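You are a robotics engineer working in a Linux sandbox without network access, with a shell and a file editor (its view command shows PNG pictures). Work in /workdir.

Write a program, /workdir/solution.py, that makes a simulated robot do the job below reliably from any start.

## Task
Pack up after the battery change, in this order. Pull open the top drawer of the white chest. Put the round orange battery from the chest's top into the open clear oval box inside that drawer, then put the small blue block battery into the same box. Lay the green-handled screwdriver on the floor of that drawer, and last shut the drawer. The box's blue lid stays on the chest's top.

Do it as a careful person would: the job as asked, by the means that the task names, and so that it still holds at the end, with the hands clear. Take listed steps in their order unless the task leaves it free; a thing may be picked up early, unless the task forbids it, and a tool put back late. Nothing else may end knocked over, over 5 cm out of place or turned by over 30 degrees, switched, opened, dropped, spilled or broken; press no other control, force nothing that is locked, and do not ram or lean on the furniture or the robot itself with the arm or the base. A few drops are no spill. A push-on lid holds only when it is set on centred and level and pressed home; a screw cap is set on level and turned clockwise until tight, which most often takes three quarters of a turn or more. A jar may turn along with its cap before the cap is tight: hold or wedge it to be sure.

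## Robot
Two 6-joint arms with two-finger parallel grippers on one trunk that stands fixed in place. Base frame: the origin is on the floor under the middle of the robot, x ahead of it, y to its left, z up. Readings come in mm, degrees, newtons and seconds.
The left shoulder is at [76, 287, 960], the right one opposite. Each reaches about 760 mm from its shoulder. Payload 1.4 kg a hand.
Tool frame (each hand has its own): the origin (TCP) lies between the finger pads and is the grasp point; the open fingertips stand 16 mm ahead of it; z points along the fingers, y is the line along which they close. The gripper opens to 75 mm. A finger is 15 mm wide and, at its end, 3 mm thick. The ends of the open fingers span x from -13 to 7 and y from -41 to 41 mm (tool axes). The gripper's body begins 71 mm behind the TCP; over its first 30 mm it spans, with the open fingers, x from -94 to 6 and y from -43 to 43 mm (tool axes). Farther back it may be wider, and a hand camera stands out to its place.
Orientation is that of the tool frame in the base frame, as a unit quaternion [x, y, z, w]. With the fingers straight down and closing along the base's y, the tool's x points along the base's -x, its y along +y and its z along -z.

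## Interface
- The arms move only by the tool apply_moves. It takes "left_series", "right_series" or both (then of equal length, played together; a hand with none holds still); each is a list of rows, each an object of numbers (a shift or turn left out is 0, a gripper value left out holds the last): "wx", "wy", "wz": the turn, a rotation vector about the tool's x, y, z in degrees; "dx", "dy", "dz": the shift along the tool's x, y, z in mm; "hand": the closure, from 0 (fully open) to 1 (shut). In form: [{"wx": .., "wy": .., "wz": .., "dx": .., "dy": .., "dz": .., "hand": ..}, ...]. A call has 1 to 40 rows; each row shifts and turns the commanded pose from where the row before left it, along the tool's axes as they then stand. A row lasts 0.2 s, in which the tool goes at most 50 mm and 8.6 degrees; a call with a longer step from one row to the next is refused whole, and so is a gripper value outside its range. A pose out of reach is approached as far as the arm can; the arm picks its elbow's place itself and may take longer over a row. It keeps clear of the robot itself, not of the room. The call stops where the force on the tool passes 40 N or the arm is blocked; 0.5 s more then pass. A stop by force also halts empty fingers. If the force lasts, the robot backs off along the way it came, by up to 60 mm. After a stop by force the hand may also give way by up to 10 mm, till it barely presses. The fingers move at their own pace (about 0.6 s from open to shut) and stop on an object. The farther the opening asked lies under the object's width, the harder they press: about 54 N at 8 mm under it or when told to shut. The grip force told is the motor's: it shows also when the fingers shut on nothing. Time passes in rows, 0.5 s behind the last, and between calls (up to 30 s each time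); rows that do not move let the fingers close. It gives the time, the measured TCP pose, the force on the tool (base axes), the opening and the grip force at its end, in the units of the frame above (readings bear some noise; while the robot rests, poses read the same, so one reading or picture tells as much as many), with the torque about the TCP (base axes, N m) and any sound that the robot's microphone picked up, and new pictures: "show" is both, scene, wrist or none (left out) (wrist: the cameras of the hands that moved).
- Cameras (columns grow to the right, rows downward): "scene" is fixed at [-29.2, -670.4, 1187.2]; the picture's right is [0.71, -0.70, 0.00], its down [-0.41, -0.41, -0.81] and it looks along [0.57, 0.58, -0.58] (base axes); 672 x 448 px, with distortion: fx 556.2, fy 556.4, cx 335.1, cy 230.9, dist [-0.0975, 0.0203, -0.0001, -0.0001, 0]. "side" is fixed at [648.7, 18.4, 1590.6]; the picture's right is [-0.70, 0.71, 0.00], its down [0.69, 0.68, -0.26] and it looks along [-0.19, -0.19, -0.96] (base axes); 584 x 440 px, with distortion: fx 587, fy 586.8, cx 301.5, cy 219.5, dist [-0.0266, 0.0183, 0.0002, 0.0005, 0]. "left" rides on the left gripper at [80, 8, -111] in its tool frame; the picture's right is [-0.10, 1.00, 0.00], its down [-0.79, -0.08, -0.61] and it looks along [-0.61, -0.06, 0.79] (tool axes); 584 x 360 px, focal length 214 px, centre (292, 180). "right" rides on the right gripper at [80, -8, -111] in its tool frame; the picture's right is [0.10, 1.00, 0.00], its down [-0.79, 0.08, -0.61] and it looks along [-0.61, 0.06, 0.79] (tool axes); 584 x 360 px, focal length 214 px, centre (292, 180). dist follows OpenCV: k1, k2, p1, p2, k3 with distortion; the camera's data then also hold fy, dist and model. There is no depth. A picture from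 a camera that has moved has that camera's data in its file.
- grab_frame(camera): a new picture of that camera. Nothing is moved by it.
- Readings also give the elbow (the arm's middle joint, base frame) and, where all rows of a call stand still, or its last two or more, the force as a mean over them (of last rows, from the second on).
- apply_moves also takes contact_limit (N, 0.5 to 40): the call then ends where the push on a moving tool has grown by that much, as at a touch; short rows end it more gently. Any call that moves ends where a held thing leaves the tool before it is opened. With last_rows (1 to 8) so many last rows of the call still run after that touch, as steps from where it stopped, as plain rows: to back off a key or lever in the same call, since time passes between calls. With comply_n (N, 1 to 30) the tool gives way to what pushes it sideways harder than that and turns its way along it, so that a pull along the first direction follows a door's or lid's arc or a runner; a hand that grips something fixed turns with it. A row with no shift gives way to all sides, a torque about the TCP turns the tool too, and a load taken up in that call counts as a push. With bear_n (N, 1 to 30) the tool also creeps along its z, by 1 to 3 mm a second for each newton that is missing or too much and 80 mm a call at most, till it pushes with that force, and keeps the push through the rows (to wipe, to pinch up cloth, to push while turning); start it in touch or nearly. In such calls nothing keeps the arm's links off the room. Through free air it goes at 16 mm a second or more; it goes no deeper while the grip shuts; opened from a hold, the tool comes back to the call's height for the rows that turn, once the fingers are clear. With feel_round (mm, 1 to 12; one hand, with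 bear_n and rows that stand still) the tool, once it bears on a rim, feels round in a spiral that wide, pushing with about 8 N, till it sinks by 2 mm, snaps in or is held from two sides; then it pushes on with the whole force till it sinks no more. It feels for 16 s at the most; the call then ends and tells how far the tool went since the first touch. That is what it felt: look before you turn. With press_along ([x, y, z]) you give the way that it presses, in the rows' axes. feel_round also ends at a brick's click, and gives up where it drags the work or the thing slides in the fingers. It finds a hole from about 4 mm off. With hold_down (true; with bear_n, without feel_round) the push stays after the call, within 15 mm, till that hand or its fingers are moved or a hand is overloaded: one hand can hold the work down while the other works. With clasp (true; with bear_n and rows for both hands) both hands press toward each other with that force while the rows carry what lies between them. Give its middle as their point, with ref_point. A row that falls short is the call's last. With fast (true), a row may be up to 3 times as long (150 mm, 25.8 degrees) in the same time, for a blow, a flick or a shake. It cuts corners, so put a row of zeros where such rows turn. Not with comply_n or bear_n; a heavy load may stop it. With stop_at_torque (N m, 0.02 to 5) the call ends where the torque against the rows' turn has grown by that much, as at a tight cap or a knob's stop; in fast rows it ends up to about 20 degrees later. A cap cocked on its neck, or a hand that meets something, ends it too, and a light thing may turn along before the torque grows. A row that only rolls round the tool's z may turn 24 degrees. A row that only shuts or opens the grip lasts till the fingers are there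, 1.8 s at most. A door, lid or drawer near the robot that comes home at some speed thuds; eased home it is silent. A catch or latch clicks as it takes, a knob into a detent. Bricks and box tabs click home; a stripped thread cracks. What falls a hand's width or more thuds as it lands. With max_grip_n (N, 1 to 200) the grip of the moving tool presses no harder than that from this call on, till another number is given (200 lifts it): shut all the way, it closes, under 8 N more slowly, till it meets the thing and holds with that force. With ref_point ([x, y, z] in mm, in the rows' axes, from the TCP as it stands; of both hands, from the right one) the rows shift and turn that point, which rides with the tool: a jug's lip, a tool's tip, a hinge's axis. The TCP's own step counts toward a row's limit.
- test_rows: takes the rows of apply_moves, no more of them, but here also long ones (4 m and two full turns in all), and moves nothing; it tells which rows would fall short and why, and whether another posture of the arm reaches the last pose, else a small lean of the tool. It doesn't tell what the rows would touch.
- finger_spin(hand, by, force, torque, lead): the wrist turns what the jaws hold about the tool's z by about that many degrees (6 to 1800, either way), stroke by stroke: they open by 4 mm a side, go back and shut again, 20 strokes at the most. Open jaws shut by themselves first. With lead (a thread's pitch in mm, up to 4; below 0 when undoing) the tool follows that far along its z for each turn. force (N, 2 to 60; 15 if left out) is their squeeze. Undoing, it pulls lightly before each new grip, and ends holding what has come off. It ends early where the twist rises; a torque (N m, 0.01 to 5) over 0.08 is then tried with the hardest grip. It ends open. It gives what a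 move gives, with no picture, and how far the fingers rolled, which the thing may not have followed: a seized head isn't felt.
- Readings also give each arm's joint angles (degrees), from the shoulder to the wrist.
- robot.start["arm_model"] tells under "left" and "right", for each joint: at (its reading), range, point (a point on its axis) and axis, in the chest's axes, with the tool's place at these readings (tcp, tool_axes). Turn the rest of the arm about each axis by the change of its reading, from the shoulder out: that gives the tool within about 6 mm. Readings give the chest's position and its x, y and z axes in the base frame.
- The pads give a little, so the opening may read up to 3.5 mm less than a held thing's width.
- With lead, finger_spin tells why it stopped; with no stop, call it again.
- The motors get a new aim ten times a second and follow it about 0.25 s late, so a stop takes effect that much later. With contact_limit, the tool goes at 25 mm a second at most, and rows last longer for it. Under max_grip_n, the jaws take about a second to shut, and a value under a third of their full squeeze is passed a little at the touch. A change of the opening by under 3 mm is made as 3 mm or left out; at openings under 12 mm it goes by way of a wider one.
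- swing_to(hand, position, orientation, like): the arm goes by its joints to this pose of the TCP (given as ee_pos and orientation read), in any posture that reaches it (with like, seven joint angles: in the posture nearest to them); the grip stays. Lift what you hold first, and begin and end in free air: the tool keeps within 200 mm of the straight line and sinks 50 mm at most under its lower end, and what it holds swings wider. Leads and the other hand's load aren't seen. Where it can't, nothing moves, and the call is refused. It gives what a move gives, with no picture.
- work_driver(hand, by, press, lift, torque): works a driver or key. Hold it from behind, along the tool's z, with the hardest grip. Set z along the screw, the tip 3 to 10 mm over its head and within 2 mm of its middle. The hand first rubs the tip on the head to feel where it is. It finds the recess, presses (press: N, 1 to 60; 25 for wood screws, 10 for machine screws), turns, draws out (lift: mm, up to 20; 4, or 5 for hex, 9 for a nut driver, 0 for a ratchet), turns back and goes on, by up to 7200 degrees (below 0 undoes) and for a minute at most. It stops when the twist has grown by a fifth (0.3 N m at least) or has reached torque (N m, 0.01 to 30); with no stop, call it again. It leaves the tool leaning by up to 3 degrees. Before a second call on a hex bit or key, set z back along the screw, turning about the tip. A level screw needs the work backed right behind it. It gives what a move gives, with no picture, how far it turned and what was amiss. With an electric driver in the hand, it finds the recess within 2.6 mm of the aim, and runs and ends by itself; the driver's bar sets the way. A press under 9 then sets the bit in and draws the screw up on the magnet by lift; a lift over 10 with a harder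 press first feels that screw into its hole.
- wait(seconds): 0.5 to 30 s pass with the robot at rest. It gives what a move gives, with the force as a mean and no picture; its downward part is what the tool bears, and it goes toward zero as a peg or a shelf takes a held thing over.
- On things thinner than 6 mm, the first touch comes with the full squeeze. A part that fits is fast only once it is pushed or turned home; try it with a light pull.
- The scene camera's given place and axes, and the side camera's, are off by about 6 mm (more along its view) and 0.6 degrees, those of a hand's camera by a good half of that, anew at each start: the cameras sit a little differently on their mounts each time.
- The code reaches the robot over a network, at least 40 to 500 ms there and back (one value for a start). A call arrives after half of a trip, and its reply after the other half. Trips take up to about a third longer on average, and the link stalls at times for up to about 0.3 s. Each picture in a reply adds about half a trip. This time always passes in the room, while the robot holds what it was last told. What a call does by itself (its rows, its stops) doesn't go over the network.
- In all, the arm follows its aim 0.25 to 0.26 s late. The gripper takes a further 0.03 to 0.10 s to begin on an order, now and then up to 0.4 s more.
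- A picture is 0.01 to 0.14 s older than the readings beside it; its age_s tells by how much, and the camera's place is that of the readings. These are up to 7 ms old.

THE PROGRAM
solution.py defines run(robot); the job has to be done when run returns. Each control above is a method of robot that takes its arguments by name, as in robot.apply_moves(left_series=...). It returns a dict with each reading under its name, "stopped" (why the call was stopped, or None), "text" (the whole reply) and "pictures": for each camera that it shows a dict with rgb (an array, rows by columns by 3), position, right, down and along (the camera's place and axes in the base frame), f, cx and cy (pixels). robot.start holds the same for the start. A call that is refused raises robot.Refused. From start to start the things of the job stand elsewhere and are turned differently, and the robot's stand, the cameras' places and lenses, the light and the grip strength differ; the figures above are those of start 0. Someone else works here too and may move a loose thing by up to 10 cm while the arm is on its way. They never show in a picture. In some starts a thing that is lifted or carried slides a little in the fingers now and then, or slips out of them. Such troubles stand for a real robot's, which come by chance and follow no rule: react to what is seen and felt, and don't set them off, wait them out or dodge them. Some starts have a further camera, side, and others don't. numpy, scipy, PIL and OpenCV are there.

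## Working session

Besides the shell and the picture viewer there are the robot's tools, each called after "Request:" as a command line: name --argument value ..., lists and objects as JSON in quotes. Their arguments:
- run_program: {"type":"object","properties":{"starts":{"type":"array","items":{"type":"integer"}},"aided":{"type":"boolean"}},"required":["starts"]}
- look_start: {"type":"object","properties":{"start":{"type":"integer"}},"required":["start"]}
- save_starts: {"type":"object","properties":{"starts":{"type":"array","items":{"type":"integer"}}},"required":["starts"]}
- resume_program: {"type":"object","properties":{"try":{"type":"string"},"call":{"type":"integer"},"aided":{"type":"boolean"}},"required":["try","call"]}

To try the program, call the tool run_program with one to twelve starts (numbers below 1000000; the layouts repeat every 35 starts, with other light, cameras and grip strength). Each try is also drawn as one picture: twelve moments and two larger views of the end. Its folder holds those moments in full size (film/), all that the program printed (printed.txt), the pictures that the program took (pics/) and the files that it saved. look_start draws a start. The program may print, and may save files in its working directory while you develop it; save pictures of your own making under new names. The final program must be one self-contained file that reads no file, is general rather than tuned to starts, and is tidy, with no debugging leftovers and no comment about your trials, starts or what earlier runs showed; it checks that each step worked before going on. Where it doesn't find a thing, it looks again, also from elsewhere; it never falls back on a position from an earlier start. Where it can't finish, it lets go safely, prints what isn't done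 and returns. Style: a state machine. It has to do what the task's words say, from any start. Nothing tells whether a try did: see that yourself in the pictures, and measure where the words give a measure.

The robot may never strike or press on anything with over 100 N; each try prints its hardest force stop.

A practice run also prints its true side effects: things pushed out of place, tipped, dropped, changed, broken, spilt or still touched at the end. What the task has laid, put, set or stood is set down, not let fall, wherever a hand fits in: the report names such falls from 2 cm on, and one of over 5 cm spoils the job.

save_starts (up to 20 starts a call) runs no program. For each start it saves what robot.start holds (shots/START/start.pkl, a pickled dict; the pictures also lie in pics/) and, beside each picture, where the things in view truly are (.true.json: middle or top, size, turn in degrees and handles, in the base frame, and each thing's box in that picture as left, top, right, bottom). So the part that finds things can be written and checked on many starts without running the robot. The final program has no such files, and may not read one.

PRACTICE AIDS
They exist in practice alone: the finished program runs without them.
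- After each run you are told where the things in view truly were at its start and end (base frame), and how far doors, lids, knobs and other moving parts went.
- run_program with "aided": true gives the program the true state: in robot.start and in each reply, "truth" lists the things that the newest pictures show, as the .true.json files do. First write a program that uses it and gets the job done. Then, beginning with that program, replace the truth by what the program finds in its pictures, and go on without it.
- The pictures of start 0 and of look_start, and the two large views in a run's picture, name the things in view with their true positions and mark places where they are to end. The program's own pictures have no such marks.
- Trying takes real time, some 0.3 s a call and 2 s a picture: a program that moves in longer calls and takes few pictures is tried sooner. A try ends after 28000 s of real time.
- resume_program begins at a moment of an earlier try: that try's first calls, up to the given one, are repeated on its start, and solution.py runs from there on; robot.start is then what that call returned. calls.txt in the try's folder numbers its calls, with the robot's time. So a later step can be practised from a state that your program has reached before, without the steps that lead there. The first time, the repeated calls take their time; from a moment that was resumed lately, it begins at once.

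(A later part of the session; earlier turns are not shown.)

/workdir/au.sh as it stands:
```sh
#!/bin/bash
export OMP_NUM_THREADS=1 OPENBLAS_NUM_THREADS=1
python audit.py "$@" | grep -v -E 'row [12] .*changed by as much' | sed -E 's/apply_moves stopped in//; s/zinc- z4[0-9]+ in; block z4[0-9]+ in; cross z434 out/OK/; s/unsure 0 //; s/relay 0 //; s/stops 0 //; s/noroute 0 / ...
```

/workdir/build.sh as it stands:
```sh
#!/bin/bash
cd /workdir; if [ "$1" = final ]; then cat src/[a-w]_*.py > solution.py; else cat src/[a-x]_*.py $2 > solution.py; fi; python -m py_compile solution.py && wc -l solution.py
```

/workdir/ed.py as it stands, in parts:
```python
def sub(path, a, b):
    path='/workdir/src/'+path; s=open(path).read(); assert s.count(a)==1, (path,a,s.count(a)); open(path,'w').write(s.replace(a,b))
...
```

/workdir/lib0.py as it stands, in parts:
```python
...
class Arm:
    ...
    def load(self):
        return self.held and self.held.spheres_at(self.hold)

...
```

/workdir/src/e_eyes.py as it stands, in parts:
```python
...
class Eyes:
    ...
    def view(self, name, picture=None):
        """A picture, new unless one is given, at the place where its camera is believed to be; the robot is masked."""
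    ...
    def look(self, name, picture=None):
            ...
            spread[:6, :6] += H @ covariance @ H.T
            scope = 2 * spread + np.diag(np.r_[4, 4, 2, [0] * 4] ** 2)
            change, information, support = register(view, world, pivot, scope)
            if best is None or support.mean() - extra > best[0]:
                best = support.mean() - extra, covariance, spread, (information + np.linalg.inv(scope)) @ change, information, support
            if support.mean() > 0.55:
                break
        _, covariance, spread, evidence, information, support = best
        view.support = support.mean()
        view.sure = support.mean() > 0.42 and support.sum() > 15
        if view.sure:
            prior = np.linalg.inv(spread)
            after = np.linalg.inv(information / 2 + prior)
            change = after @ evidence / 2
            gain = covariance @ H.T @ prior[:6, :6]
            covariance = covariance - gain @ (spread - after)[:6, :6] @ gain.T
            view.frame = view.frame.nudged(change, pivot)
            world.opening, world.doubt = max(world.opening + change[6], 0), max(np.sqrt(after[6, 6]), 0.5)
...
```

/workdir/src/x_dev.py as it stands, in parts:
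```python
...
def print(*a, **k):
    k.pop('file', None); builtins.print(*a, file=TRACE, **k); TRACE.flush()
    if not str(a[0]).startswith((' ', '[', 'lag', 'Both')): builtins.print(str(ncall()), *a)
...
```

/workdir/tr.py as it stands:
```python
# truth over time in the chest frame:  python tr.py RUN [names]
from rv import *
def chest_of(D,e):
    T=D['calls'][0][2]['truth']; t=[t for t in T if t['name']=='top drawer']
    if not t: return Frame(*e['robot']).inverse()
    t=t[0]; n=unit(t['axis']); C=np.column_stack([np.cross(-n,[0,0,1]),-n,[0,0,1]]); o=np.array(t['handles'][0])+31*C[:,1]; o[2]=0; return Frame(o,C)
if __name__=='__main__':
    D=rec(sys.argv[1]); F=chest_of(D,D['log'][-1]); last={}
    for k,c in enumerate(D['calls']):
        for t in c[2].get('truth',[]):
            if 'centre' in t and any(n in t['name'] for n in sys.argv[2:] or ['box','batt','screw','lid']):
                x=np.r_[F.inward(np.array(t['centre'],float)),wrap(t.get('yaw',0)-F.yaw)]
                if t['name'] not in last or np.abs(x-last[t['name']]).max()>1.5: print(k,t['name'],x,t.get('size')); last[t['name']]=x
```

```bash
cd /workdir && cp -r src old/src6 && python - <<'E'
from ed import sub
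sub('e_eyes.py', "        view.support = support.mean()\n", "")
E
./build.sh && python -m pyflakes solution.py 2>/dev/null | head; cat ed.py
```

```text
2078 solution.py
def sub(path, a, b):
    path='/workdir/src/'+path; s=open(path).read(); assert s.count(a)==1, (path,a,s.count(a)); open(path,'w').write(s.replace(a,b))
def between(path, a, b, new):
    path='/workdir/src/'+path; s=open(path).read(); assert s.count(a)==1,(path,a,s.count(a)); i=s.index(a); j=s.index(b,i+1) if b else len(s); open(path,'w').write(s[:i]+new+s[j:])
```

Request:
run_program --starts '[200,201,202,203,204,205,206,207,208,209,210,211]' --aided true

```text
start 200: the program ran to its end; ended at 452 s after 162 calls; force stops 0; side effects: none; picture: runs/024_start200/film.png
truly, at the start (base frame, mm): top drawer middle [698.0, -73.0, 464.0], slid to 0.0 (shut 0.0, open 300.0); zinc-carbon battery middle [636.0, -149.0, 610.0], turned 159.0 degrees; block battery middle [563.0, -74.0, 612.0], turned -45.0 degrees; cross-head screwdriver middle [535.0, -213.0, 612.0], turned -51.0 degrees
truly, at the end (base frame, mm): top drawer middle [698.0, -73.0, 464.0], slid to 0.0 (shut 0.0, open 300.0)
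truly, parts that move: top drawer slides from 0 (shut) to 300 (open) mm: 0 at the start, 0 to 293.7 on the way, 0 at the end; drawer lock turns from 0 (shut) to 90 (open) degrees: -0 at the start, -0 to -0 on the way, -0 at the end; middle drawer slides from 0 (shut) to 300 (open) mm: 0 at the start, 0 to 0 on the way, 0 at the end; bottom drawer slides from 0 (shut) to 300 (open) mm: 0 at the start, 0 to 0 on the way, 0 at the end; locking bar slides from 0 (shut) to 4 (open) mm: -0 at the start, -0 to -0 on the way, -0 at the end

start 201: the program ran to its end; ended at 443 s after 179 calls; force stops 0; side effects: none; picture: runs/024_start201/film.png
truly, at the start (base frame, mm): top drawer middle [628.0, -144.0, 464.0], slid to 0.0 (shut 0.0, open 300.0); zinc-carbon battery middle [662.0, 21.0, 610.0], turned -109.0 degrees; block battery middle [492.0, -144.0, 612.0], turned -45.0 degrees; cross-head screwdriver middle [614.0, -216.0, 612.0], turned -135.0 degrees; drawer lock middle [678.0, 75.0, 561.0], turned to -0.0 degrees (shut 0.0, open 90.0)
truly, at the end (base frame, mm): top drawer middle [628.0, -144.0, 464.0], slid to 0.1 (shut 0.0, open 300.0)
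truly, parts that move: top drawer slides from 0 (shut) to 300 (open) mm: 0 at the start, 0 to 293.3 on the way, 0.1 at the end; drawer lock turns from 0 (shut) to 90 (open) degrees: -0 at the start, -0 to -0 on the way, -0 at the end; middle drawer slides from 0 (shut) to 300 (open) mm: 0 at the start, 0 to 0 on the way, 0 at the end; bottom drawer slides from 0 (shut) to 300 (open) mm: 0 at the start, 0 to 0 on the way, 0 at the end; locking bar slides from 0 (shut) to 4 (open) mm: -0 at the start, -0 to -0 on the way, -0 at the end
89 pick: the blue battery is not where it was

start 202: the program ran to its end; ended at 456 s after 199 calls; force stops 0; side effects: none; picture: runs/024_start202/film.png
truly, at the start (base frame, mm): top drawer middle [392.0, -545.0, 464.0], slid to 0.0 (shut 0.0, open 300.0); zinc-carbon battery middle [325.0, -506.0, 610.0], turned 127.0 degrees; block battery middle [296.0, -450.0, 612.0], turned -90.0 degrees; cross-head screwdriver middle [219.0, -522.0, 612.0], turned -90.0 degrees; blue box lid middle [490.0, -660.0, 608.0], turned -180.0 degrees
truly, at the end (base frame, mm): top drawer middle [392.0, -545.0, 464.0], slid to 0.0 (shut 0.0, open 300.0); zinc-carbon battery middle [368.0, -615.0, 435.0], turned 158.0 degrees
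truly, parts that move: top drawer slides from 0 (shut) to 300 (open) mm: 0 at the start, 0 to 296.3 on the way, 0 at the end; drawer lock turns from 0 (shut) to 90 (open) degrees: -0 at the start, -0 to -0 on the way, -0 at the end; middle drawer slides from 0 (shut) to 300 (open) mm: 0 at the start, 0 to 0 on the way, 0 at the end; bottom drawer slides from 0 (shut) to 300 (open) mm: 0 at the start, 0 to 0 on the way, 0 at the end; locking bar slides from 0 (shut) to 4 (open) mm: -0 at the start, -0 to -0 on the way, -0 at the end
17 survey: the left arm is held up on its way

start 203: the program ran to its end; ended at 412 s after 159 calls; force stops 0; side effects: none; picture: runs/024_start203/film.png
truly, at the start (base frame, mm): top drawer middle [492.0, -296.0, 464.0], slid to 0.0 (shut 0.0, open 300.0); zinc-carbon battery middle [552.0, -199.0, 610.0], turned -179.0 degrees; block battery middle [396.0, -200.0, 612.0], turned -90.0 degrees; cross-head screwdriver middle [394.0, -371.0, 612.0], turned 133.0 degrees; blue box lid middle [590.0, -410.0, 608.0], turned 180.0 degrees; drawer lock middle [682.0, -176.0, 561.0], turned to -0.0 degrees (shut 0.0, open 90.0)
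truly, at the end (base frame, mm): top drawer middle [492.0, -296.0, 464.0], slid to 0.0 (shut 0.0, open 300.0)
truly, parts that move: top drawer slides from 0 (shut) to 300 (open) mm: 0 at the start, 0 to 291.2 on the way, 0 at the end; drawer lock turns from 0 (shut) to 90 (open) degrees: -0 at the start, -0 to -0 on the way, -0 at the end; middle drawer slides from 0 (shut) to 300 (open) mm: 0 at the start, 0 to 0 on the way, 0 at the end; bottom drawer slides from 0 (shut) to 300 (open) mm: 0 at the start, 0 to 0 on the way, 0 at the end; locking bar slides from 0 (shut) to 4 (open) mm: -0 at the start, -0 to -0 on the way, -0 at the end

start 204: the program ran to its end; ended at 465 s after 183 calls; force stops 0; side effects: none; picture: runs/024_start204/film.png
truly, at the start (base frame, mm): top drawer middle [663.0, -179.0, 464.0], slid to 0.0 (shut 0.0, open 300.0); zinc-carbon battery middle [723.0, -64.0, 610.0], turned 30.0 degrees; block battery middle [527.0, -180.0, 612.0], turned -45.0 degrees; cross-head screwdriver middle [637.0, -301.0, 612.0], turned 59.0 degrees
truly, at the end (base frame, mm): top drawer middle [663.0, -179.0, 464.0], slid to 0.1 (shut 0.0, open 300.0)
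truly, parts that move: top drawer slides from 0 (shut) to 300 (open) mm: 0 at the start, 0 to 292.2 on the way, 0.1 at the end; drawer lock turns from 0 (shut) to 90 (open) degrees: -0 at the start, -0 to -0 on the way, -0 at the end; middle drawer slides from 0 (shut) to 300 (open) mm: 0 at the start, 0 to 0 on the way, 0 at the end; bottom drawer slides from 0 (shut) to 300 (open) mm: 0 at the start, 0 to 0 on the way, 0 at the end; locking bar slides from 0 (shut) to 4 (open) mm: -0 at the start, -0 to -0 on the way, -0 at the end
88 pick: the blue battery lies differently now

start 205: the program ran to its end; ended at 423 s after 183 calls; force stops 0; side effects: none; picture: runs/024_start205/film.png
truly, at the start (base frame, mm): top drawer middle [442.0, -445.0, 464.0], slid to 0.0 (shut 0.0, open 300.0); zinc-carbon battery middle [516.0, -338.0, 610.0], turned 59.0 degrees; block battery middle [346.0, -350.0, 612.0], turned -90.0 degrees; cross-head screwdriver middle [296.0, -554.0, 612.0], turned 148.0 degrees; blue box lid middle [540.0, -560.0, 608.0], turned -180.0 degrees
truly, at the end (base frame, mm): top drawer middle [442.0, -445.0, 464.0], slid to 0.0 (shut 0.0, open 300.0); zinc-carbon battery middle [403.0, -447.0, 435.0], turned -156.0 degrees
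truly, parts that move: top drawer slides from 0 (shut) to 300 (open) mm: 0 at the start, 0 to 293 on the way, 0 at the end; drawer lock turns from 0 (shut) to 90 (open) degrees: -0 at the start, -0 to -0 on the way, -0 at the end; middle drawer slides from 0 (shut) to 300 (open) mm: 0 at the start, 0 to 0 on the way, 0 at the end; bottom drawer slides from 0 (shut) to 300 (open) mm: 0 at the start, 0 to 0 on the way, 0 at the end; locking bar slides from 0 (shut) to 4 (open) mm: -0 at the start, -0 to -0 on the way, -0 at the end
96 pick: the blue battery is not where it was

start 206: the program ran to its end; ended at 456 s after 171 calls; force stops 0; side effects: none; picture: runs/024_start206/film.png
truly, at the start (base frame, mm): top drawer middle [663.0, -179.0, 464.0], slid to 0.0 (shut 0.0, open 300.0); zinc-carbon battery middle [698.0, -50.0, 610.0], turned 79.0 degrees; block battery middle [527.0, -180.0, 612.0], turned -45.0 degrees; cross-head screwdriver middle [619.0, -369.0, 612.0], turned 2.0 degrees
truly, at the end (base frame, mm): top drawer middle [663.0, -179.0, 464.0], slid to 0.1 (shut 0.0, open 300.0)
truly, parts that move: top drawer slides from 0 (shut) to 300 (open) mm: 0 at the start, 0 to 293.7 on the way, 0.1 at the end; drawer lock turns from 0 (shut) to 90 (open) degrees: -0 at the start, -0 to -0 on the way, -0 at the end; middle drawer slides from 0 (shut) to 300 (open) mm: 0 at the start, 0 to 0 on the way, 0 at the end; bottom drawer slides from 0 (shut) to 300 (open) mm: 0 at the start, 0 to 0 on the way, 0 at the end; locking bar slides from 0 (shut) to 4 (open) mm: -0 at the start, -0 to -0 on the way, -0 at the end

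start 207: the program ran to its end; ended at 488 s after 206 calls; force stops 0; side effects: none; picture: runs/024_start207/film.png
truly, at the start (base frame, mm): top drawer middle [492.0, -395.0, 464.0], slid to 0.0 (shut 0.0, open 300.0); zinc-carbon battery middle [442.0, -391.0, 610.0], turned -163.0 degrees; block battery middle [396.0, -300.0, 612.0], turned -90.0 degrees; cross-head screwdriver middle [369.0, -501.0, 612.0], turned 104.0 degrees; blue box lid middle [590.0, -510.0, 608.0], turned -180.0 degrees
truly, at the end (base frame, mm): top drawer middle [492.0, -395.0, 464.0], slid to -0.0 (shut 0.0, open 300.0)
truly, parts that move: top drawer slides from 0 (shut) to 300 (open) mm: 0 at the start, 0 to 293.2 on the way, -0 at the end; drawer lock turns from 0 (shut) to 90 (open) degrees: -0 at the start, -0 to -0 on the way, -0 at the end; middle drawer slides from 0 (shut) to 300 (open) mm: 0 at the start, 0 to 0 on the way, 0 at the end; bottom drawer slides from 0 (shut) to 300 (open) mm: 0 at the start, 0 to 0 on the way, 0 at the end; locking bar slides from 0 (shut) to 4 (open) mm: -0 at the start, -0 to -0 on the way, -0 at the end

start 208: the program ran to its end; ended at 570 s after 217 calls; force stops 0; side effects: none; picture: runs/024_start208/film.png
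truly, at the start (base frame, mm): top drawer middle [442.0, -595.0, 464.0], slid to 0.0 (shut 0.0, open 300.0); zinc-carbon battery middle [409.0, -484.0, 610.0], turned 163.0 degrees; block battery middle [346.0, -500.0, 612.0], turned -90.0 degrees; cross-head screwdriver middle [283.0, -593.0, 612.0], turned -26.0 degrees
truly, at the end (base frame, mm): top drawer middle [442.0, -595.0, 464.0], slid to -0.0 (shut 0.0, open 300.0); zinc-carbon battery middle [459.0, -576.0, 435.0], turned 106.0 degrees; block battery middle [416.0, -604.0, 437.0], turned 1.0 degrees; cross-head screwdriver middle [329.0, -629.0, 434.0], turned -80.0 degrees
truly, parts that move: top drawer slides from 0 (shut) to 300 (open) mm: 0 at the start, 0 to 294.7 on the way, -0 at the end; middle drawer slides from 0 (shut) to 300 (open) mm: 0 at the start, 0 to 0 on the way, 0 at the end; bottom drawer slides from 0 (shut) to 300 (open) mm: 0 at the start, 0 to 0 on the way, 0 at the end; drawer lock turns from 0 (shut) to 90 (open) degrees: -0 at the start, -0 to -0 on the way, -0 at the end; locking bar slides from 0 (shut) to 4 (open) mm: -0 at the start, -0 to -0 on the way, -0 at the end
100 pick: the blue battery lies differently now
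107 pick: the blue battery lies differently now
123 deliver: the blue battery slipped out of the right hand

start 209: the program ran to its end; ended at 463 s after 181 calls; force stops 0; side effects: none; picture: runs/024_start209/film.png
truly, at the start (base frame, mm): top drawer middle [392.0, -645.0, 464.0], slid to 0.0 (shut 0.0, open 300.0); zinc-carbon battery middle [445.0, -609.0, 610.0], turned 71.0 degrees; block battery middle [296.0, -550.0, 612.0], turned -90.0 degrees; cross-head screwdriver middle [191.0, -713.0, 612.0], turned 105.0 degrees; blue box lid middle [490.0, -760.0, 608.0], turned -180.0 degrees
truly, at the end (base frame, mm): top drawer middle [392.0, -645.0, 464.0], slid to -0.0 (shut 0.0, open 300.0); zinc-carbon battery middle [402.0, -788.0, 435.0], turned -9.0 degrees; block battery middle [387.0, -746.0, 437.0], turned 8.0 degrees; cross-head screwdriver middle [325.0, -623.0, 434.0], turned 167.0 degrees
truly, parts that move: top drawer slides from 0 (shut) to 300 (open) mm: 0 at the start, 0 to 287.5 on the way, -0 at the end; drawer lock turns from 0 (shut) to 90 (open) degrees: -0 at the start, -0 to -0 on the way, -0 at the end; middle drawer slides from 0 (shut) to 300 (open) mm: 0 at the start, 0 to 0 on the way, 0 at the end; bottom drawer slides from 0 (shut) to 300 (open) mm: 0 at the start, 0 to 0 on the way, 0 at the end; locking bar slides from 0 (shut) to 4 (open) mm: -0 at the start, -0 to -0 on the way, -0 at the end
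18 survey: the left arm is held up on its way

start 210: the program ran to its end; ended at 526 s after 210 calls; force stops 0; side effects: none; picture: runs/024_start210/film.png
truly, at the start (base frame, mm): top drawer middle [663.0, -179.0, 464.0], slid to 0.0 (shut 0.0, open 300.0); zinc-carbon battery middle [600.0, -83.0, 610.0], turned -139.0 degrees; block battery middle [527.0, -180.0, 612.0], turned -45.0 degrees; cross-head screwdriver middle [632.0, -281.0, 612.0], turned 101.0 degrees
truly, at the end (base frame, mm): top drawer middle [663.0, -179.0, 464.0], slid to -0.0 (shut 0.0, open 300.0)
truly, parts that move: top drawer slides from 0 (shut) to 300 (open) mm: 0 at the start, 0 to 292.7 on the way, -0 at the end; drawer lock turns from 0 (shut) to 90 (open) degrees: -0 at the start, -0 to -0 on the way, -0 at the end; middle drawer slides from 0 (shut) to 300 (open) mm: 0 at the start, 0 to 0 on the way, 0 at the end; bottom drawer slides from 0 (shut) to 300 (open) mm: 0 at the start, 0 to 0 on the way, 0 at the end; locking bar slides from 0 (shut) to 4 (open) mm: -0 at the start, -0 to -0 on the way, -0 at the end
22 open_drawer: the left arm can't reach that far

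start 211: the program ran to its end; ended at 476 s after 162 calls; force stops 0; side effects: none; picture: runs/024_start211/film.png
truly, at the start (base frame, mm): top drawer middle [628.0, -144.0, 464.0], slid to 0.0 (shut 0.0, open 300.0); zinc-carbon battery middle [684.0, -106.0, 610.0], turned 14.0 degrees; block battery middle [492.0, -144.0, 612.0], turned -45.0 degrees; cross-head screwdriver middle [534.0, -219.0, 612.0], turned 80.0 degrees
truly, at the end (base frame, mm): top drawer middle [628.0, -144.0, 464.0], slid to 0.0 (shut 0.0, open 300.0)
truly, parts that move: top drawer slides from 0 (shut) to 300 (open) mm: 0 at the start, 0 to 294.6 on the way, 0 at the end; drawer lock turns from 0 (shut) to 90 (open) degrees: -0 at the start, -0 to -0 on the way, -0 at the end; middle drawer slides from 0 (shut) to 300 (open) mm: 0 at the start, 0 to 0 on the way, 0 at the end; bottom drawer slides from 0 (shut) to 300 (open) mm: 0 at the start, 0 to 0 on the way, 0 at the end; locking bar slides from 0 (shut) to 4 (open) mm: -0 at the start, -0 to -0 on the way, -0 at the end
```

```bash
cd /workdir && ./au.sh 024; for s in 202 209; do echo == $s; sed -n 1,40p runs/024_start$s/trace.txt | cut -c1-330; done
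```

```text
024_start200 DONE box[-58, 254, 72]; oval box moved 6/1; OK; falls r95,l57,r6; trim max 3.2 n>3 1; noroute 2 stops 1 cpu 83
024_start201 DONE box[21, 195, 91]; OK; falls l45,r35,r2; trim max 2.2 n>3 0; noroute 4 stops 1 cpu 88
024_start202 DONE box[-26, 195, -13]; OK; falls r19,r44,r0; trim max 5.0 n>3 2; noroute 2 stops 3 cpu 67
      !! 9 apply_moves None
      !! 12 apply_moves None
      !! 15 apply_moves None
024_start203 DONE box[-50, 135, -164]; OK; falls r49,r54,r0; trim max 1.6 n>3 0; stops 1 cpu 58
024_start204 DONE box[-113, 173, 102]; oval box moved 4/1; OK; falls r77,r86,r0; trim max 4.1 n>3 2; noroute 3 stops 1 cpu 90
024_start205 DONE box[28, 156, 14]; OK; falls r36,r43,r0; trim max 1.5 n>3 0; noroute 2 stops 1 cpu 73
      !! 25 apply_moves None
024_start206 DONE box[-89, 134, 10]; OK; falls r79,r71,r0; trim max 3.5 n>3 2; noroute 4 stops 1 cpu 76
024_start207 DONE box[7, 148, -28]; OK; falls r21,r46,r0; trim max 3.8 n>3 1; noroute 2 cpu 64
024_start208 DONE box[2, 169, -82]; OK; falls r30,r44,r0; trim max 3.3 n>3 1; noroute 2 stops 1 cpu 91
      !! 122  row 10 (right hand): the held thing left the tool; the commanded pose is now the measured one
024_start209 DONE box[-29, 262, -19]; OK; falls r53,r72,r0; trim max 1.5 n>3 0; noroute 2 stops 4 cpu 68
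      !! 9 apply_moves None
      !! 12 apply_moves None
      !! 14 apply_moves None
      !! 16 apply_moves None
024_start210 DONE box[-12, 265, -36]; OK; falls r60,r57,r0; trim max 5.7 n>3 1; noroute 4 stops 1 cpu 86
      !! 202  row 3 (right hand): the force on the tool changed by as much as was asked; the commanded pose now lies on the row's line
024_start211 DONE box[-117, 154, -98]; OK; falls r85,r84,r0; trim max 5.5 n>3 1; noroute 2 stops 1 cpu 89
== 202
[2] find_chest orange battery cpu 0
[4] survey orange battery cpu 2
   look 5 scene sure 0.00 open 0.1  orange [ 64.2 106.1 609.9] 127 ±2.6; blue b [ 94.9  46.6 611.7] -1 ±2.5; screwd [173.1  72.4 611.8] 90 ±2.6;
   look 6 side sure 0.00 open 0.1  orange [ 63.3 106.3 609.9] 127 ±3.7; blue b [ 94.9  46.6 611.7] -1 ±2.5;
   look 8 left sure 0.00 open 0.1 doubt 8.3 orange [ 62.7 106.9 609.9] 125 ±4.6; blue b [ 94.9  46.6 611.7] -1 ±2.5; screwd [173.1  72.4 611.8] 90 ±2.6;
   !! 9 apply_moves None t: 21.1 left_ee_pos: [328.3, -222.8, 964.8] left_orientation: [0.587, 0.727, -0.023, 0.356] left_wrist_force: [-3.1, 7.9, -2.1] left_torque: [0.05, 0.03, -0.07] left_grip_width: 74.9 left_grip_force: 0.0 left_joint angles: [68.6, 51.2, 0.0, 42.2, 47.9, 106.9, 
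   !! 12 apply_moves None t: 25.3 left_ee_pos: [327.7, -222.9, 959.3] left_orientation: [0.585, 0.729, -0.028, 0.354] left_wrist_force: [-1.3, 6.1, -1.6] left_torque: [0.04, 0.04, -0.05] left_grip_width: 74.9 left_grip_force: 0.0 left_joint angles: [68.6, 50.7, 0.0, 44.4, 46.1, 106.5, 
   !! 15 apply_moves None t: 29.6 left_ee_pos: [329.2, -226.7, 961.0] left_orientation: [0.586, 0.726, -0.03, 0.359] left_wrist_force: [-0.4, 1.4, 0.1] left_torque: [0.06, 0.03, -0.07] left_grip_width: 74.9 left_grip_force: 0.1 left_joint angles: [68.5, 51.4, 0.0, 43.0, 46.2, 106.4, -1
survey: the left arm is held up on its way
[17] recover orange battery cpu 2
[17] survey orange battery cpu 2
   look 18 scene sure 0.00 open 0.1  orange [ 64.5 105.8 609.9] 126 ±2.6; blue b [ 94.2  46.8 611.7] -3 ±2.5; screwd [173.   72.2 611.8] 89 ±2.6;
   look 19 side sure 0.00 open 0.1  orange [ 63.4 106.3 609.9] 127 ±3.7; blue b [ 94.2  46.8 611.7] -3 ±2.5;
   look 22 left sure 0.00 open 0.2 doubt 6.0 orange [ 62.9 107.  609.9] 124 ±4.5; blue b [ 92.5  48.8 611.7] 1 ±3.8; screwd [172.   73.3 611.8] 89 ±3.9;
   look 24 left sure 0.00 open 0.2 doubt 4.1 orange [ 64.1 107.9 609.9] 125 ±4.2; blue b [ 93.6  49.1 611.7] 0 ±3.2; screwd [173.2  73.6 611.8] 89 ±3.5;
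   look 27 right sure 0.00 open 0.2 doubt 3.8 orange [ 63.1 106.8 609.9] 126 ±2.4; screwd [172.4  73.2 611.8] 90 ±2.2;
   look 29 right sure 0.00 open 0.2 doubt 3.4 orange [ 63.  107.1 609.9] 125 ±2.4; blue b [ 94.4  46.2 611.7] -2 ±2.4; screwd [171.7  72.3 611.8] 90 ±2.6;
[29] open_drawer orange battery cpu 3
   stroke left None
   stroke right (34, np.float64(0.0), [-0.17, 0.34, -0.93], np.float64(296.0))
   grip 30 30 -> 30.4 tool [ 49.5  96.6 864.7]
   look 32 right sure 0.00 open 0.4 doubt 2.5
   trim 35 [-0.9  0.3  0.5] at [  7.4 -42.8 517.9]
   look 36 right sure 0.00 open 0.4 doubt 2.1
   trim 39 [-1.3  0.1  0.4] at [  2.5 -33.4 492. ]
   grip 40 0 -> 8.3 tool [  1.4 -33.8 491.9]
   urge 42 [0, np.float64(-15.0), 0] True tool [   2.8 -326.9  493.8] F [-3.9 -6.1  5.4]
   grip 44 30 -> 29.8 tool [   2.6 -324.1  494.3]
   look 46 right sure 0.00 open 291.2 doubt 3.1
   look 47 scene sure 0.00 open 288.0  orange [ 64.5 106.6 609.9] 127 ±2.6; blue b [ 94.7  46.8 611.7] -1 ±2.5; screwd [173.4  73.  611.8] 90 ±2.6;
   look 48 side sure 0.00 open 287.8  orange [ 64.  106.5 609.9] 128 ±3.7; blue b [ 93.2  47.6 611.7] 2 ±3.6; screwd [172.1  73.3 611.8] 89 ±3.6;
[48] open_drawer orange battery cpu 5
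   stroke left (16, np.float64(0.0), [0.0, 0.64, -0.77], np.float64(296.0))
   stroke right (29, np.float64(0.0), [-0.64, 0.49, -0.59], np.float64(296.0))
   grip 50 30 -> 30.4 tool [ 175.1 -705.5 1160.4]
   look 52 left sure 0.00 open 287.6 doubt 4.1
   trim 55 [-0.3 -0.4 -0.8] at [   2.5 -338.6  513.4]
   look 56 left sure 0.00 open 287.9 doubt 3.6
   trim 57 [-0.2 -0.9  0.8] at [   2.5 -320.9  492. ]
   grip 58 0 -> 10.6 tool [   2.7 -320.6  493.1]
== 209
[2] find_chest orange battery cpu 0
[4] survey orange battery cpu 2
   look 5 scene sure 0.00 open 0.0  orange [-52.6 110.5 609.9] 70 ±3.6; blue b [ 92.5  46.8 611.7] -5 ±3.0; screwd [188.3 253.4 611.8] -75 ±2.9;
   look 6 side sure 0.00 open 0.0  orange [-50.4 113.8 609.9] 71 ±2.2; blue b [ 94.7  50.2 611.7] 0 ±2.3; screwd [189.3 255.8 611.8] -75 ±2.4;
   look 8 left sure 0.00 open 0.0 doubt 8.3 orange [-50.4 113.8 609.9] 71 ±2.2; blue b [ 94.7  50.2 611.7] 0 ±2.3; screwd [189.3 255.8 611.8] -75 ±2.4;
   !! 9 apply_moves None t: 23.6 left_ee_pos: [349.5, -256.2, 1002.1] left_orientation: [0.633, 0.632, -0.02, 0.446] left_wrist_force: [1.5, -1.4, 1.3] left_torque: [0.06, -0.03, -0.04] left_grip_width: 75.0 left_grip_force: 0.1 left_joint angles: [68.8, 50.1, 0.0, 43.3, 35.4, 106.8, 
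   !! 12 apply_moves None t: 29.1 left_ee_pos: [348.4, -259.4, 1002.7] left_orientation: [0.633, 0.632, -0.022, 0.447] left_wrist_force: [-2.1, 7.2, -1.2] left_torque: [0.0, -0.07, 0.01] left_grip_width: 75.0 left_grip_force: 0.0 left_joint angles: [69.0, 50.9, 0.0, 41.8, 36.0, 106.8, 
   !! 14 apply_moves None t: 31.4 left_ee_pos: [349.3, -260.4, 999.7] left_orientation: [0.635, 0.629, -0.02, 0.449] left_wrist_force: [3.2, -7.8, 3.5] left_torque: [0.02, -0.03, 0.06] left_grip_width: 75.0 left_grip_force: 0.0 left_joint angles: [69.0, 51.0, 0.0, 42.6, 35.0, 106.8, -2
   !! 16 apply_moves None t: 33.9 left_ee_pos: [348.8, -260.3, 997.9] left_orientation: [0.633, 0.631, -0.022, 0.447] left_wrist_force: [-0.7, 2.6, -1.0] left_torque: [0.05, -0.04, -0.01] left_grip_width: 75.0 left_grip_force: 0.1 left_joint angles: [69.0, 51.0, 0.0, 42.8, 35.0, 106.7,
survey: the left arm is held up on its way
[18] recover orange battery cpu 3
[18] survey orange battery cpu 3
   look 19 scene sure 0.00 open 0.0  orange [-50.4 113.8 609.9] 71 ±2.2; blue b [ 91.3  47.  611.7] -5 ±3.0; screwd [188.1 253.7 611.8] -75 ±2.9;
   look 20 side sure 0.00 open 0.0  orange [-50.2 114.  609.9] 70 ±2.2; blue b [ 94.1  50.9 611.7] -0 ±2.3; screwd [189.2 255.6 611.8] -75 ±2.4;
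   look 23 left sure 0.00 open 0.0 doubt 4.5 orange [-50.2 114.  609.9] 70 ±2.2; blue b [ 94.1  50.9 611.7] -0 ±2.3; screwd [189.2 255.6 611.8] -75 ±2.4;
   look 25 left sure 0.00 open 0.0 doubt 4.8 orange [-50.2 114.  609.9] 70 ±2.2; blue b [ 94.1  50.9 611.7] -0 ±2.3; screwd [189.2 255.6 611.8] -75 ±2.4;
   look 28 right sure 0.00 open 0.0 doubt 9.3 orange [-50.2 114.  609.9] 70 ±2.2; blue b [ 92.6  46.3 611.7] 3 ±2.9; screwd [189.2 255.6 611.8] -75 ±2.4;
   look 30 right sure 0.00 open 0.0 doubt 4.4 orange [-51.3 109.3 609.9] 71 ±2.8; screwd [189.2 255.6 611.8] -75 ±2.4;
[30] open_drawer orange battery cpu 4
   stroke left None
   stroke right (19, np.float64(0.0), [-0.17, 0.63, -0.75], np.float64(296.0))
   grip 31 30 -> 30.5 tool [  2.8 -32.5 858.2]
   no route right [ -1.5  37.5 112.3  36.  144.9 -78.1] [ -5.7  87.7  98.9 -24.3 127.8 -15.7] (22.0, False)
   look 33 right sure 0.00 open 0.1 doubt 2.9
   trim 35 [ 0.3 -0.3  0.5] at [  7.4 -50.8 513.1]
   look 36 right sure 0.00 open 0.1 doubt 2.4
   trim 38 [ 1.3 -0.3 -0.6] at [  2.5 -33.1 492. ]
   grip 39 0 -> 10.5 tool [  3.4 -32.6 492.2]
   urge 41 [0, np.float64(-13.973184488158779), 0] True tool [   6.3 -327.5  492.3] F [-2.8 -7.   4. ]
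   grip 43 30 -> 29.5 tool [   6.  -325.5  492. ]
   look 45 right sure 0.00 open 292.4 doubt 3.7
   look 46 scene sure 0.00 open 289.4  orange [-53.  110.9 609.9] 70 ±3.6; blue b [ 92.   47.1 611.7] -6 ±3.0; screwd [187.8 255.  611.8] -74 ±2.9;
   look 47 side sure 0.00 open 288.0  orange [-50.5 110.  609.9] 70 ±2.2; blue b [ 95.8  47.2 611.7] -0 ±2.3; screwd [189.4 253.6 611.8] -75 ±2.4;
[47] find_the_box orange battery cpu 9
   look 48 scene sure 0.00 open 287.9  orange [-50.5 110.  609.9] 70 ±2.2; blue b [ 92.   47.4 611.7] -6 ±3.0; screwd [187.7 255.7 611.8] -74 ±2.9;
   look 49 side sure 0.00 open 287.9  orange [-50.8 110.2 609.9] 71 ±2.2; blue b [ 95.6  47.4 611.7] -0 ±2.3; screwd [189.2 253.9 611.8] -75 ±2.4;
   look 51 right sure 0.00 open 288.0 doubt 2.7
   look 53 right sure 0.00 open 288.0 doubt 2.3
   look 55 right sure 0.00 open 288.0 doubt 2.7
   box [-26.5 -29.  425. ] 161.3 score 102 rival 41
```

```bash
cd /workdir && cat > t40.py <<'E'
import pickle,sys
r=pickle.load(open(f'runs/{sys.argv[1]}/rec.pkl','rb'))
for k in map(int,sys.argv[2:]):
    n,kw,rep=r['calls'][k]
    print(k,n,{a:(len(b) if isinstance(b,list) else b) for a,b in kw.items()}); print(rep['text'][:1500]); print()
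E
python t40.py 024_start202 9 12; python t40.py 024_start209 9;  python t40.py 024_start205 25; grep -n -B8 -A25 "can't reach" runs/024_start210/trace.txt | cut -c1-260
```

```text
9 apply_moves {'left_series': 13}
t: 21.1
left_ee_pos: [328.3, -222.8, 964.8]
left_orientation: [0.587, 0.727, -0.023, 0.356]
left_wrist_force: [-3.1, 7.9, -2.1]
left_torque: [0.05, 0.03, -0.07]
left_grip_width: 74.9
left_grip_force: 0.0
left_joint angles: [68.6, 51.2, 0.0, 42.2, 47.9, 106.9, -15.2]
left_elbow: [141.8, 90.1, 1125.0]
left hand out of reach, approached as far as the arm can: row 7 (row 7: the arm would meet the other arm; short by 19.0 mm and 1.0 degrees)
right_ee_pos: [225.9, -297.2, 1161.7]
right_orientation: [-0.004, 0.89, 0.004, 0.456]
right_wrist_force: [1.0, -1.1, -2.4]
right_torque: [0.0, -0.08, 0.03]
right_grip_width: 74.9
right_grip_force: 0.1
right_joint angles: [1.2, -45.1, 0.0, 99.4, 71.5, 90.4, 0.5]
right_elbow: [-106.9, -304.1, 1145.9]
left joints allow a turn about the tool's z of: [0.0, -130.0]
chest position: [0.2, 0.1, 959.9]
chest axes: [[1.0, 0.0, 0.0], [0.0, 1.0, 0.0], [0.0, 0.0, 1.0]]

12 apply_moves {'left_series': 8}
t: 25.3
left_ee_pos: [327.7, -222.9, 959.3]
left_orientation: [0.585, 0.729, -0.028, 0.354]
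left_wrist_force: [-1.3, 6.1, -1.6]
left_torque: [0.04, 0.04, -0.05]
left_grip_width: 74.9
left_grip_force: 0.0
left_joint angles: [68.6, 50.7, 0.0, 44.4, 46.1, 106.5, -14.8]
left_elbow: [141.9, 90.9, 1127.1]
left hand out of reach, approached as far as the arm can: row 3 (row 3: the arm would meet the other arm; short by 18.0 mm and 1.0 degrees)
right_ee_pos: [225.8, -297.2, 1162.2]
right_orientation: [-0.004, 0.89, 0.004, 0.456]
right_wrist_force: [0.5, -2.2, -1.7]
right_torque: [-0.01, -0.05, 0.05]
right_grip_width: 74.9
right_grip_force: 0.0
right_joint angles: [1.2, -45.1, 0.0, 99.3, 71.5, 90.4, 0.5]
right_elbow: [-106.9, -304.1, 1145.9]
left joints allow a turn about the tool's z of: [0.0, -130.0]
chest position: [0.2, 0.1, 959.9]
chest axes: [[1.0, 0.0, 0.0], [0.0, 1.0, 0.0], [0.0, 0.0, 1.0]]

9 apply_moves {'left_series': 12}
t: 23.6
left_ee_pos: [349.5, -256.2, 1002.1]
left_orientation: [0.633, 0.632, -0.02, 0.446]
left_wrist_force: [1.5, -1.4, 1.3]
left_torque: [0.06, -0.03, -0.04]
left_grip_width: 75.0
left_grip_force: 0.1
left_joint angles: [68.8, 50.1, 0.0, 43.3, 35.4, 106.8, -29.4]
left_elbow: [140.0, 92.0, 1128.9]
left hand out of reach, approached as far as the arm can: row 4 (row 4: the arm would meet the other arm; short by 12.0 mm and 2.0 degrees)
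right_ee_pos: [224.5, -300.5, 1162.4]
right_orientation: [0.0, 0.89, 0.0, 0.456]
right_wrist_force: [0.1, 1.1, 1.2]
right_torque: [-0.02, -0.08, -0.03]
right_grip_width: 75.0
right_grip_force: 0.0
right_joint angles: [-0.5, -45.2, 0.0, 99.1, 71.9, 89.6, -0.4]
right_elbow: [-106.9, -298.9, 1146.0]
left joints allow a turn about the tool's z of: [0.0, -150.0]
chest position: [0.1, -0.2, 960.0]
chest axes: [[1.0, 0.0, 0.0], [0.0, 1.0, 0.0], [0.0, 0.0, 1.0]]

25 apply_moves {'right_series': 6}
t: 58.5
left_ee_pos: [224.7, 297.1, 1161.4]
left_orientation: [0.015, 0.891, -0.008, 0.454]
left_wrist_force: [-0.4, -1.3, 0.4]
left_torque: [0.01, -0.04, 0.04]
left_grip_width: 75.0
left_grip_force: 0.0
left_joint angles: [-0.7, -45.1, 0.0, 99.3, 71.9, 87.9, -1.5]
left_elbow: [-107.2, 298.0, 1145.9]
right_ee_pos: [411.9, 19.2, 493.3]
right_orientation: [-0.114, 0.918, -0.199, 0.324]
right_wrist_force: [-4.8, -7.7, 9.8]
right_torque: [0.47, 0.17, 0.36]
right_grip_width: 9.0
right_grip_force: 58.6
right_joint angles: [53.9, 109.0, 0.0, 35.8, 24.0, 133.6, 35.4]
right_elbow: [219.1, -82.0, 874.1]
right hand out of reach, approached as far as the arm can: row 1 (row 1: the arm would meet the robot's body; short by 5.0 mm and 0.0 degrees)
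right joints allow a turn about the tool's z of: [80.0, 0.0]
chest position: [-0.2, 0.0, 959.8]
chest axes: [[1.0, 0.0, 0.0001], [0.0, 1.0, 0.0001], [-0.0001, -0.0001, 1.0]]

9-[15] open_drawer orange battery cpu 3
10-   stroke left (32, np.float64(0.0), [0.17, 0.63, -0.75], np.float64(296.0))
11-   stroke right (176, np.float64(0.0), [-0.5, 0.3, -0.81], np.float64(236.81656130117113))
12-   grip 17 30 -> 30.0 tool [ -28.9 -495.9 1174.7]
13-   no route left [  0.2 -45.5 100.3  71.5  90.3   0.5] [ 34.6 100.3  64.  -22.2  73.8 -98. ] (22.0, False)
14-   look 19 left sure 0.00 open 0.0 doubt 3.5
15-   trim 21 [ 0.2 -0.4 -1.2] at [ -2.4 -50.7 513.1]
16-   look 22 left sure 0.00 open 0.0 doubt 2.7
17:open_drawer: the left arm can't reach that far
18-[22] recover orange battery cpu 7
19-[23] open_drawer orange battery cpu 7
20-   stroke left None
21-   stroke right (176, np.float64(0.0), [-0.5, 0.3, -0.81], np.float64(236.8))
22-   grip 26 30 -> 30.0 tool [ 394.7  -81.2 1162. ]
23-   look 28 right sure 0.00 open 0.3 doubt 2.9
24-   trim 31 [ 0.5  0.9 -0. ] at [ 16.5 -41.6 514.8]
25-   look 32 right sure 0.00 open 0.4 doubt 2.5
26-   trim 33 [ 0.7 -0.7 -0.1] at [  2.5 -33.4 492. ]
27-   grip 34 0 -> 9.1 tool [  1.6 -33.9 492.3]
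28-   urge 36 [0, np.float64(-8.665687545076537), 0] True tool [  -2.  -271.6  495.4] F [ 2.3 -5.8  5.3]
29-   grip 38 30 -> 30.0 tool [  -2.7 -270.9  495.8]
30-   look 40 right sure 0.00 open 238.1 doubt 3.4
31-   look 41 scene sure 0.00 open 235.2  orange [-29.5  29.5 609.9] -2 ±3.2; blue b [ 91.7  45.7 611.7] 4 ±2.8; screwd [117.6 229.6 611.8] -124 ±2.4;
32-   look 42 side sure 0.00 open 234.8  orange [-28.7  30.  609.9] -6 ±3.2; blue b [ 94.1  47.7 611.7] 3 ±3.4; screwd [119.9 231.1 611.8] -124 ±3.4;
33-[42] open_drawer orange battery cpu 10
34-   stroke left (14, np.float64(0.0), [0.0, 0.64, -0.77], np.float64(296.0))
35-   stroke right (164, np.float64(0.0), [-0.5, 0.3, -0.81], np.float64(250.09626908926555))
36-   grip 44 30 -> 30.0 tool [ -22.7 -512.6 1175.1]
37-   no route left [ -1.5 -45.9  99.8  71.6  89.2  -0.4] [ 15.4  93.8 113.3 -64.1  70.9  66.9] (22.0, False)
38-   look 46 left sure 0.00 open 234.1 doubt 3.6
39-   trim 50 [-0.   0.   0.3] at [   2.5 -285.1  513.4]
40-   look 51 left sure 0.00 open 235.3 doubt 2.8
41-   trim 52 [-1.2  0.7 -0.2] at [   2.5 -268.3  492. ]
42-   grip 53 0 -> 10.6 tool [   0.4 -263.5  494.4]
```

```bash
cd /workdir && grep -n -A70 "^\[9[0-9]\] choose_grasp blue" runs/024_start208/trace.txt | cut -c1-230 | head -110
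```

```text
78:[95] choose_grasp blue battery cpu 23
79-   look 96 scene sure 0.00 open 292.3  blue b [ 93.3  47.4 616. ] 1 ±2.2; screwd [199.2 120.8 611.8] 155 ±2.9;
80-   grasp right cost 3 [-22.   -0.   -0.1  -0.    0.1] p [ 99.3  47.5 619.8] fall 0 ('axis', 2, 'total', 23, '')
81-[96] pick blue battery cpu 33
82-   grip 97 42 -> 41.8 tool [ 74.5 -24.9 864.2]
83-   look 100 right sure 0.00 open 292.3 doubt 2.3 blue b [ 51.2  94.1 611.7] 3 ±3.9;
84-pick: the blue battery lies differently now
85-[100] recover blue battery cpu 33
86-[101] choose_grasp blue battery cpu 33
87-   look 102 scene sure 0.00 open 292.4  screwd [198.9 120.9 611.8] 155 ±2.9;
88-   look 103 side sure 0.00 open 292.2  orange [  -2.2 -170.3  431.9] 100 ±2.7; blue b [ 47.1  94.5 616. ] -4 ±2.1; screwd [187.5 119.2 611.8] 155 ±2.1;
89-   grasp right cost 0 [-0.   0.   0.4  0.   1.5] p [ 53.7  94.  619. ] fall 0 ('axis', 2, 'total', 21, '')
90-[103] pick blue battery cpu 42
91-   grip 104 42 -> 41.8 tool [100.3  48.6 670.3]
92-   look 107 right sure 0.00 open 292.2 doubt 2.3 orange [   0.4 -167.9  431.9] 98 ±2.9; blue b [ 54.3  95.8 611.7] -2 ±1.4;
93-pick: the blue battery lies differently now
94-[107] recover blue battery cpu 43
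95-[108] choose_grasp blue battery cpu 43
96-   look 109 scene sure 0.00 open 292.2  blue b [ 54.3  95.8 611.7] -2 ±1.4; screwd [199.  120.8 611.8] 155 ±2.9;
97-   grasp right cost 0 [ 0.1  0.   0.4 -0.1  1.6] p [ 59.2  95.6 619. ] fall 0 ('axis', 1, 'total', 25, '')
98-[109] pick blue battery cpu 51
99-   grip 110 50 -> 49.8 tool [ 53.   93.7 668.2]
100-   look 113 right sure 0.00 open 292.3 doubt 2.0 orange [   0.1 -168.1  431.9] 97 ±3.0; blue b [ 54.4  95.5 611.7] -2 ±1.5;
101-    plan_grasp right cost 0 [ 0.1 -0.  -0.5  0.1  1.7] p [ 59.5  95.3 619. ] fall 0
102-   look 115 right sure 0.00 open 292.3 doubt 2.0 orange [  -0.7 -168.   431.9] 97 ±2.9; blue b [ 54.   95.1 611.7] -1 ±1.4;
103-    plan_grasp right cost 0 [ 0.1 -0.   0.5  0.   1.7] p [ 58.9  94.9 619. ] fall 0
104-   trim 116 [0.8 0.3 0.4] at [ 58.9  94.9 629. ]
105-   trim 117 [-0.7  0.4  0.5] at [ 58.9  94.9 619. ]
106-   grip 118 0 -> 25.8 tool [ 57.4  95.2 619.4]
107-[119] deliver blue battery cpu 52
108-   look 120 right sure 0.00 open 292.4 doubt 1.9 orange [   0.1 -167.3  431.9] 97 ±3.0;
109-   hold [-5.   0.   7.3] -> [-5.   0.   7.3] turn 0.0 shown 0.75 agree 0.94
110-   !! 122 apply_moves stopped in row 10 (right hand): the held thing left the tool; the commanded pose is now the measured one t: 308.3 left_ee_pos: [207.9, 295.6, 1143.9] left_orientation: [-0.008, 0.91, -0.008, 0.414] left_w
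111-deliver: the blue battery slipped out of the right hand
112-[123] recover blue battery cpu 54
113-[123] choose_grasp blue battery cpu 54
114-   look 124 scene sure 0.00 open 292.4  screwd [199.2 120.9 611.8] 155 ±2.9;
115-   look 125 side sure 0.00 open 292.2  orange [  -3.1 -170.6  431.9] 99 ±2.7; blue b [-80.7  32.9 611.7] 42 ±2.3; screwd [187.1 119.  611.8] 155 ±2.1;
116-   grasp right cost 0 [-2.3  0.  -1.4  0.2  1.8] p [-77.2  36.1 619.2] fall 0 ('axis', 1, 'total', 22, '')
117-[125] pick blue battery cpu 66
118-   look 127 right sure 0.00 open 292.2 doubt 2.0 blue b [-74.4  34.2 611.7] 37 ±1.2;
119-   grip 128 50 -> 49.8 tool [-91.1  98.  669.3]
120-   look 131 right sure 0.00 open 292.2 doubt 2.2 orange [   1.2 -168.6  431.9] 99 ±4.0; blue b [-76.6  32.2 611.7] 41 ±1.5;
121-    plan_grasp right cost 0 [-2.2  0.  -1.9  0.   1.8] p [-73.2  35.3 619.2] fall 0
122-   look 133 right sure 0.00 open 292.2 doubt 2.1 orange [   0.2 -167.9  431.9] 98 ±3.1; blue b [-76.5  32.2 611.7] 41 ±1.4;
123-    plan_grasp right cost 1 [-2.2 -0.  -2.6 -0.1  1.8] p [-73.2  35.3 619.2] fall 0
124-   trim 137 [ 0.2 -0.2  0. ] at [-73.   35.5 629.2]
125-   trim 139 [1.3 0.  0.4] at [-73.2  35.3 619.2]
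126-   grip 140 0 -> 25.8 tool [-73.4  36.6 619.6]
127-[141] deliver blue battery cpu 67
128-   look 142 right sure 0.00 open 292.3 doubt 2.0 orange [   1.2 -168.4  431.9] 102 ±3.3;
129-   hold [-4.2  0.   7.7] -> [-4.2  0.   7.7] turn 0.0 shown 0.75 agree 0.94
130-   look 145 right sure 0.00 open 292.4 doubt 1.7 orange [   1.3 -162.9  431.9] 98 ±1.6;
131-   hold [-4.2  0.   7.7] -> [-4.2  0.   7.7] turn 0.0 shown 0.75 agree 0.94
132-   box [   2.6 -125.6  425. ] 100.6 score 21 rival 17
133-    plan_into_box right cost 23 [ 55.4   3.9 105.6 -18.6  -2.1   0.1   6.6] p [  10.2 -149.5  487.5] fall 44
134-   trim 148 [-0.2  0.1  0.2] at [   9.9 -150.   558.1]
135-   trim 150 [-0.3  0.2 -0.5] at [  10.1 -149.7  515.8]
136-   trim 151 [ 0.2 -0.5  1.3] at [  10.2 -149.5  487.5]
137-   grip 152 32 -> 31.7 tool [   9.1 -149.8  488.6]
138-[153] confirm blue battery cpu 70
139-   look 154 right sure 0.00 open 292.3 doubt 1.5 orange [ -19.6 -165.   431.9] 105 ±1.6;
140-[154] find_the_box screwdriver cpu 70
141-   look 155 scene sure 0.00 open 292.3  screwd [199.  120.8 611.8] 155 ±2.9;
142-   look 156 side sure 0.00 open 292.2  screwd [188.6 118.5 611.8] 155 ±2.1;
143-   no route right [-6.  78.2 87.6 17.2 93.5 68.6] [-26.7  55.2  69.4  64.4  74.7  68.1] (42, False)
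144-   look 158 right sure 0.00 open 292.2 doubt 2.0 orange [ -19.6 -165.   431.9] 105 ±1.6; screwd [202.2 120.5 611.8] 155 ±3.1;
145-   look 160 right sure 0.00 open 292.2 doubt 2.1 orange [ -19.6 -165.   431.9] 105 ±1.6;
146-   look 162 right sure 0.00 open 292.2 doubt 2.2 orange [ -19.6 -165.   431.9] 105 ±1.6;
147-   box [   4.1 -126.8  425. ] 98.8 score 88 rival 38
148-[162] choose_grasp screwdriver cpu 76
```

```bash
cd /workdir && cat t38.py | head -30; cat lib1.py 2>/dev/null | head -30; ls -t *.py | head
```

```text
from tr import *
res=[]
SETS=[(6,8,4,12),(6,8,4,12),(6,8,4,12)]
for run in sorted(glob.glob('runs/01[6-8]*'))[int(sys.argv[1])::2]:
    if not any(run.endswith('start'+s) for s in ('19','6','20','11','17','25')): continue
    D=pickle.load(open(run+'/rec.pkl','rb')); seen=set(); out=[]
    for S in D['snaps']:
        if S[1]!='deliver': continue
        J=Unsnap(io.BytesIO(S[2])).load(); a=[a for a in J.arms.values() if a.held][0]; a.knocks=0
        if a.held.name=='screwdriver' or a.held.name in seen: continue
        seen.add(a.held.name); o=[]
        for PM in SETS:
            plan_into_box.__globals__['PM']=PM; p=plan_into_box(a,a.held,a.hold)
            if p:
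                q=a.solve(p.p+np.linspace(0,1,20)[:,None]*p.way,p.R)[0]; ins=[t for t in J.world.things.values()]
                o.append(f'{p.fall:3.0f}/{a.clearance(q,p.width,a.load,a.other.rest,skip=ins)[0].min():2.0f}/c{p.cost:<3.0f}')
            else: o.append('   none   ')
        out.append(' '.join(o))
    print(run[5:].ljust(12),'  |  '.join(out))
import cv2
import numpy as np
from scipy import ndimage
from scipy.spatial.transform import Rotation

# ---------------------------------------------------------------- small geometry

UP = np.array([0.0, 0.0, 1.0])


def turn(axis, degrees):
    """Rotation matrices about a coordinate axis (0, 1, 2) for any array of angles."""
    a = np.radians(np.asarray(degrees, float))
    i, j = (axis + 1) % 3, (axis + 2) % 3
    m = np.zeros(a.shape + (3, 3))
    m[..., axis, axis] = 1
    m[..., i, i] = m[..., j, j] = np.cos(a)
    m[..., j, i] = np.sin(a)
    m[..., i, j] = -np.sin(a)
    return m


def spin(vector):
    """Rotation matrix of a rotation vector in degrees."""
    return Rotation.from_rotvec(vector, degrees=True).as_matrix()


def spin_of(matrix):
    return Rotation.from_matrix(matrix).as_rotvec(degrees=True)

t40.py
lib0.py
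solution.py
t39.py
t38.py
t37.py
t36.py
t35.py
t34.py
t33.py
```

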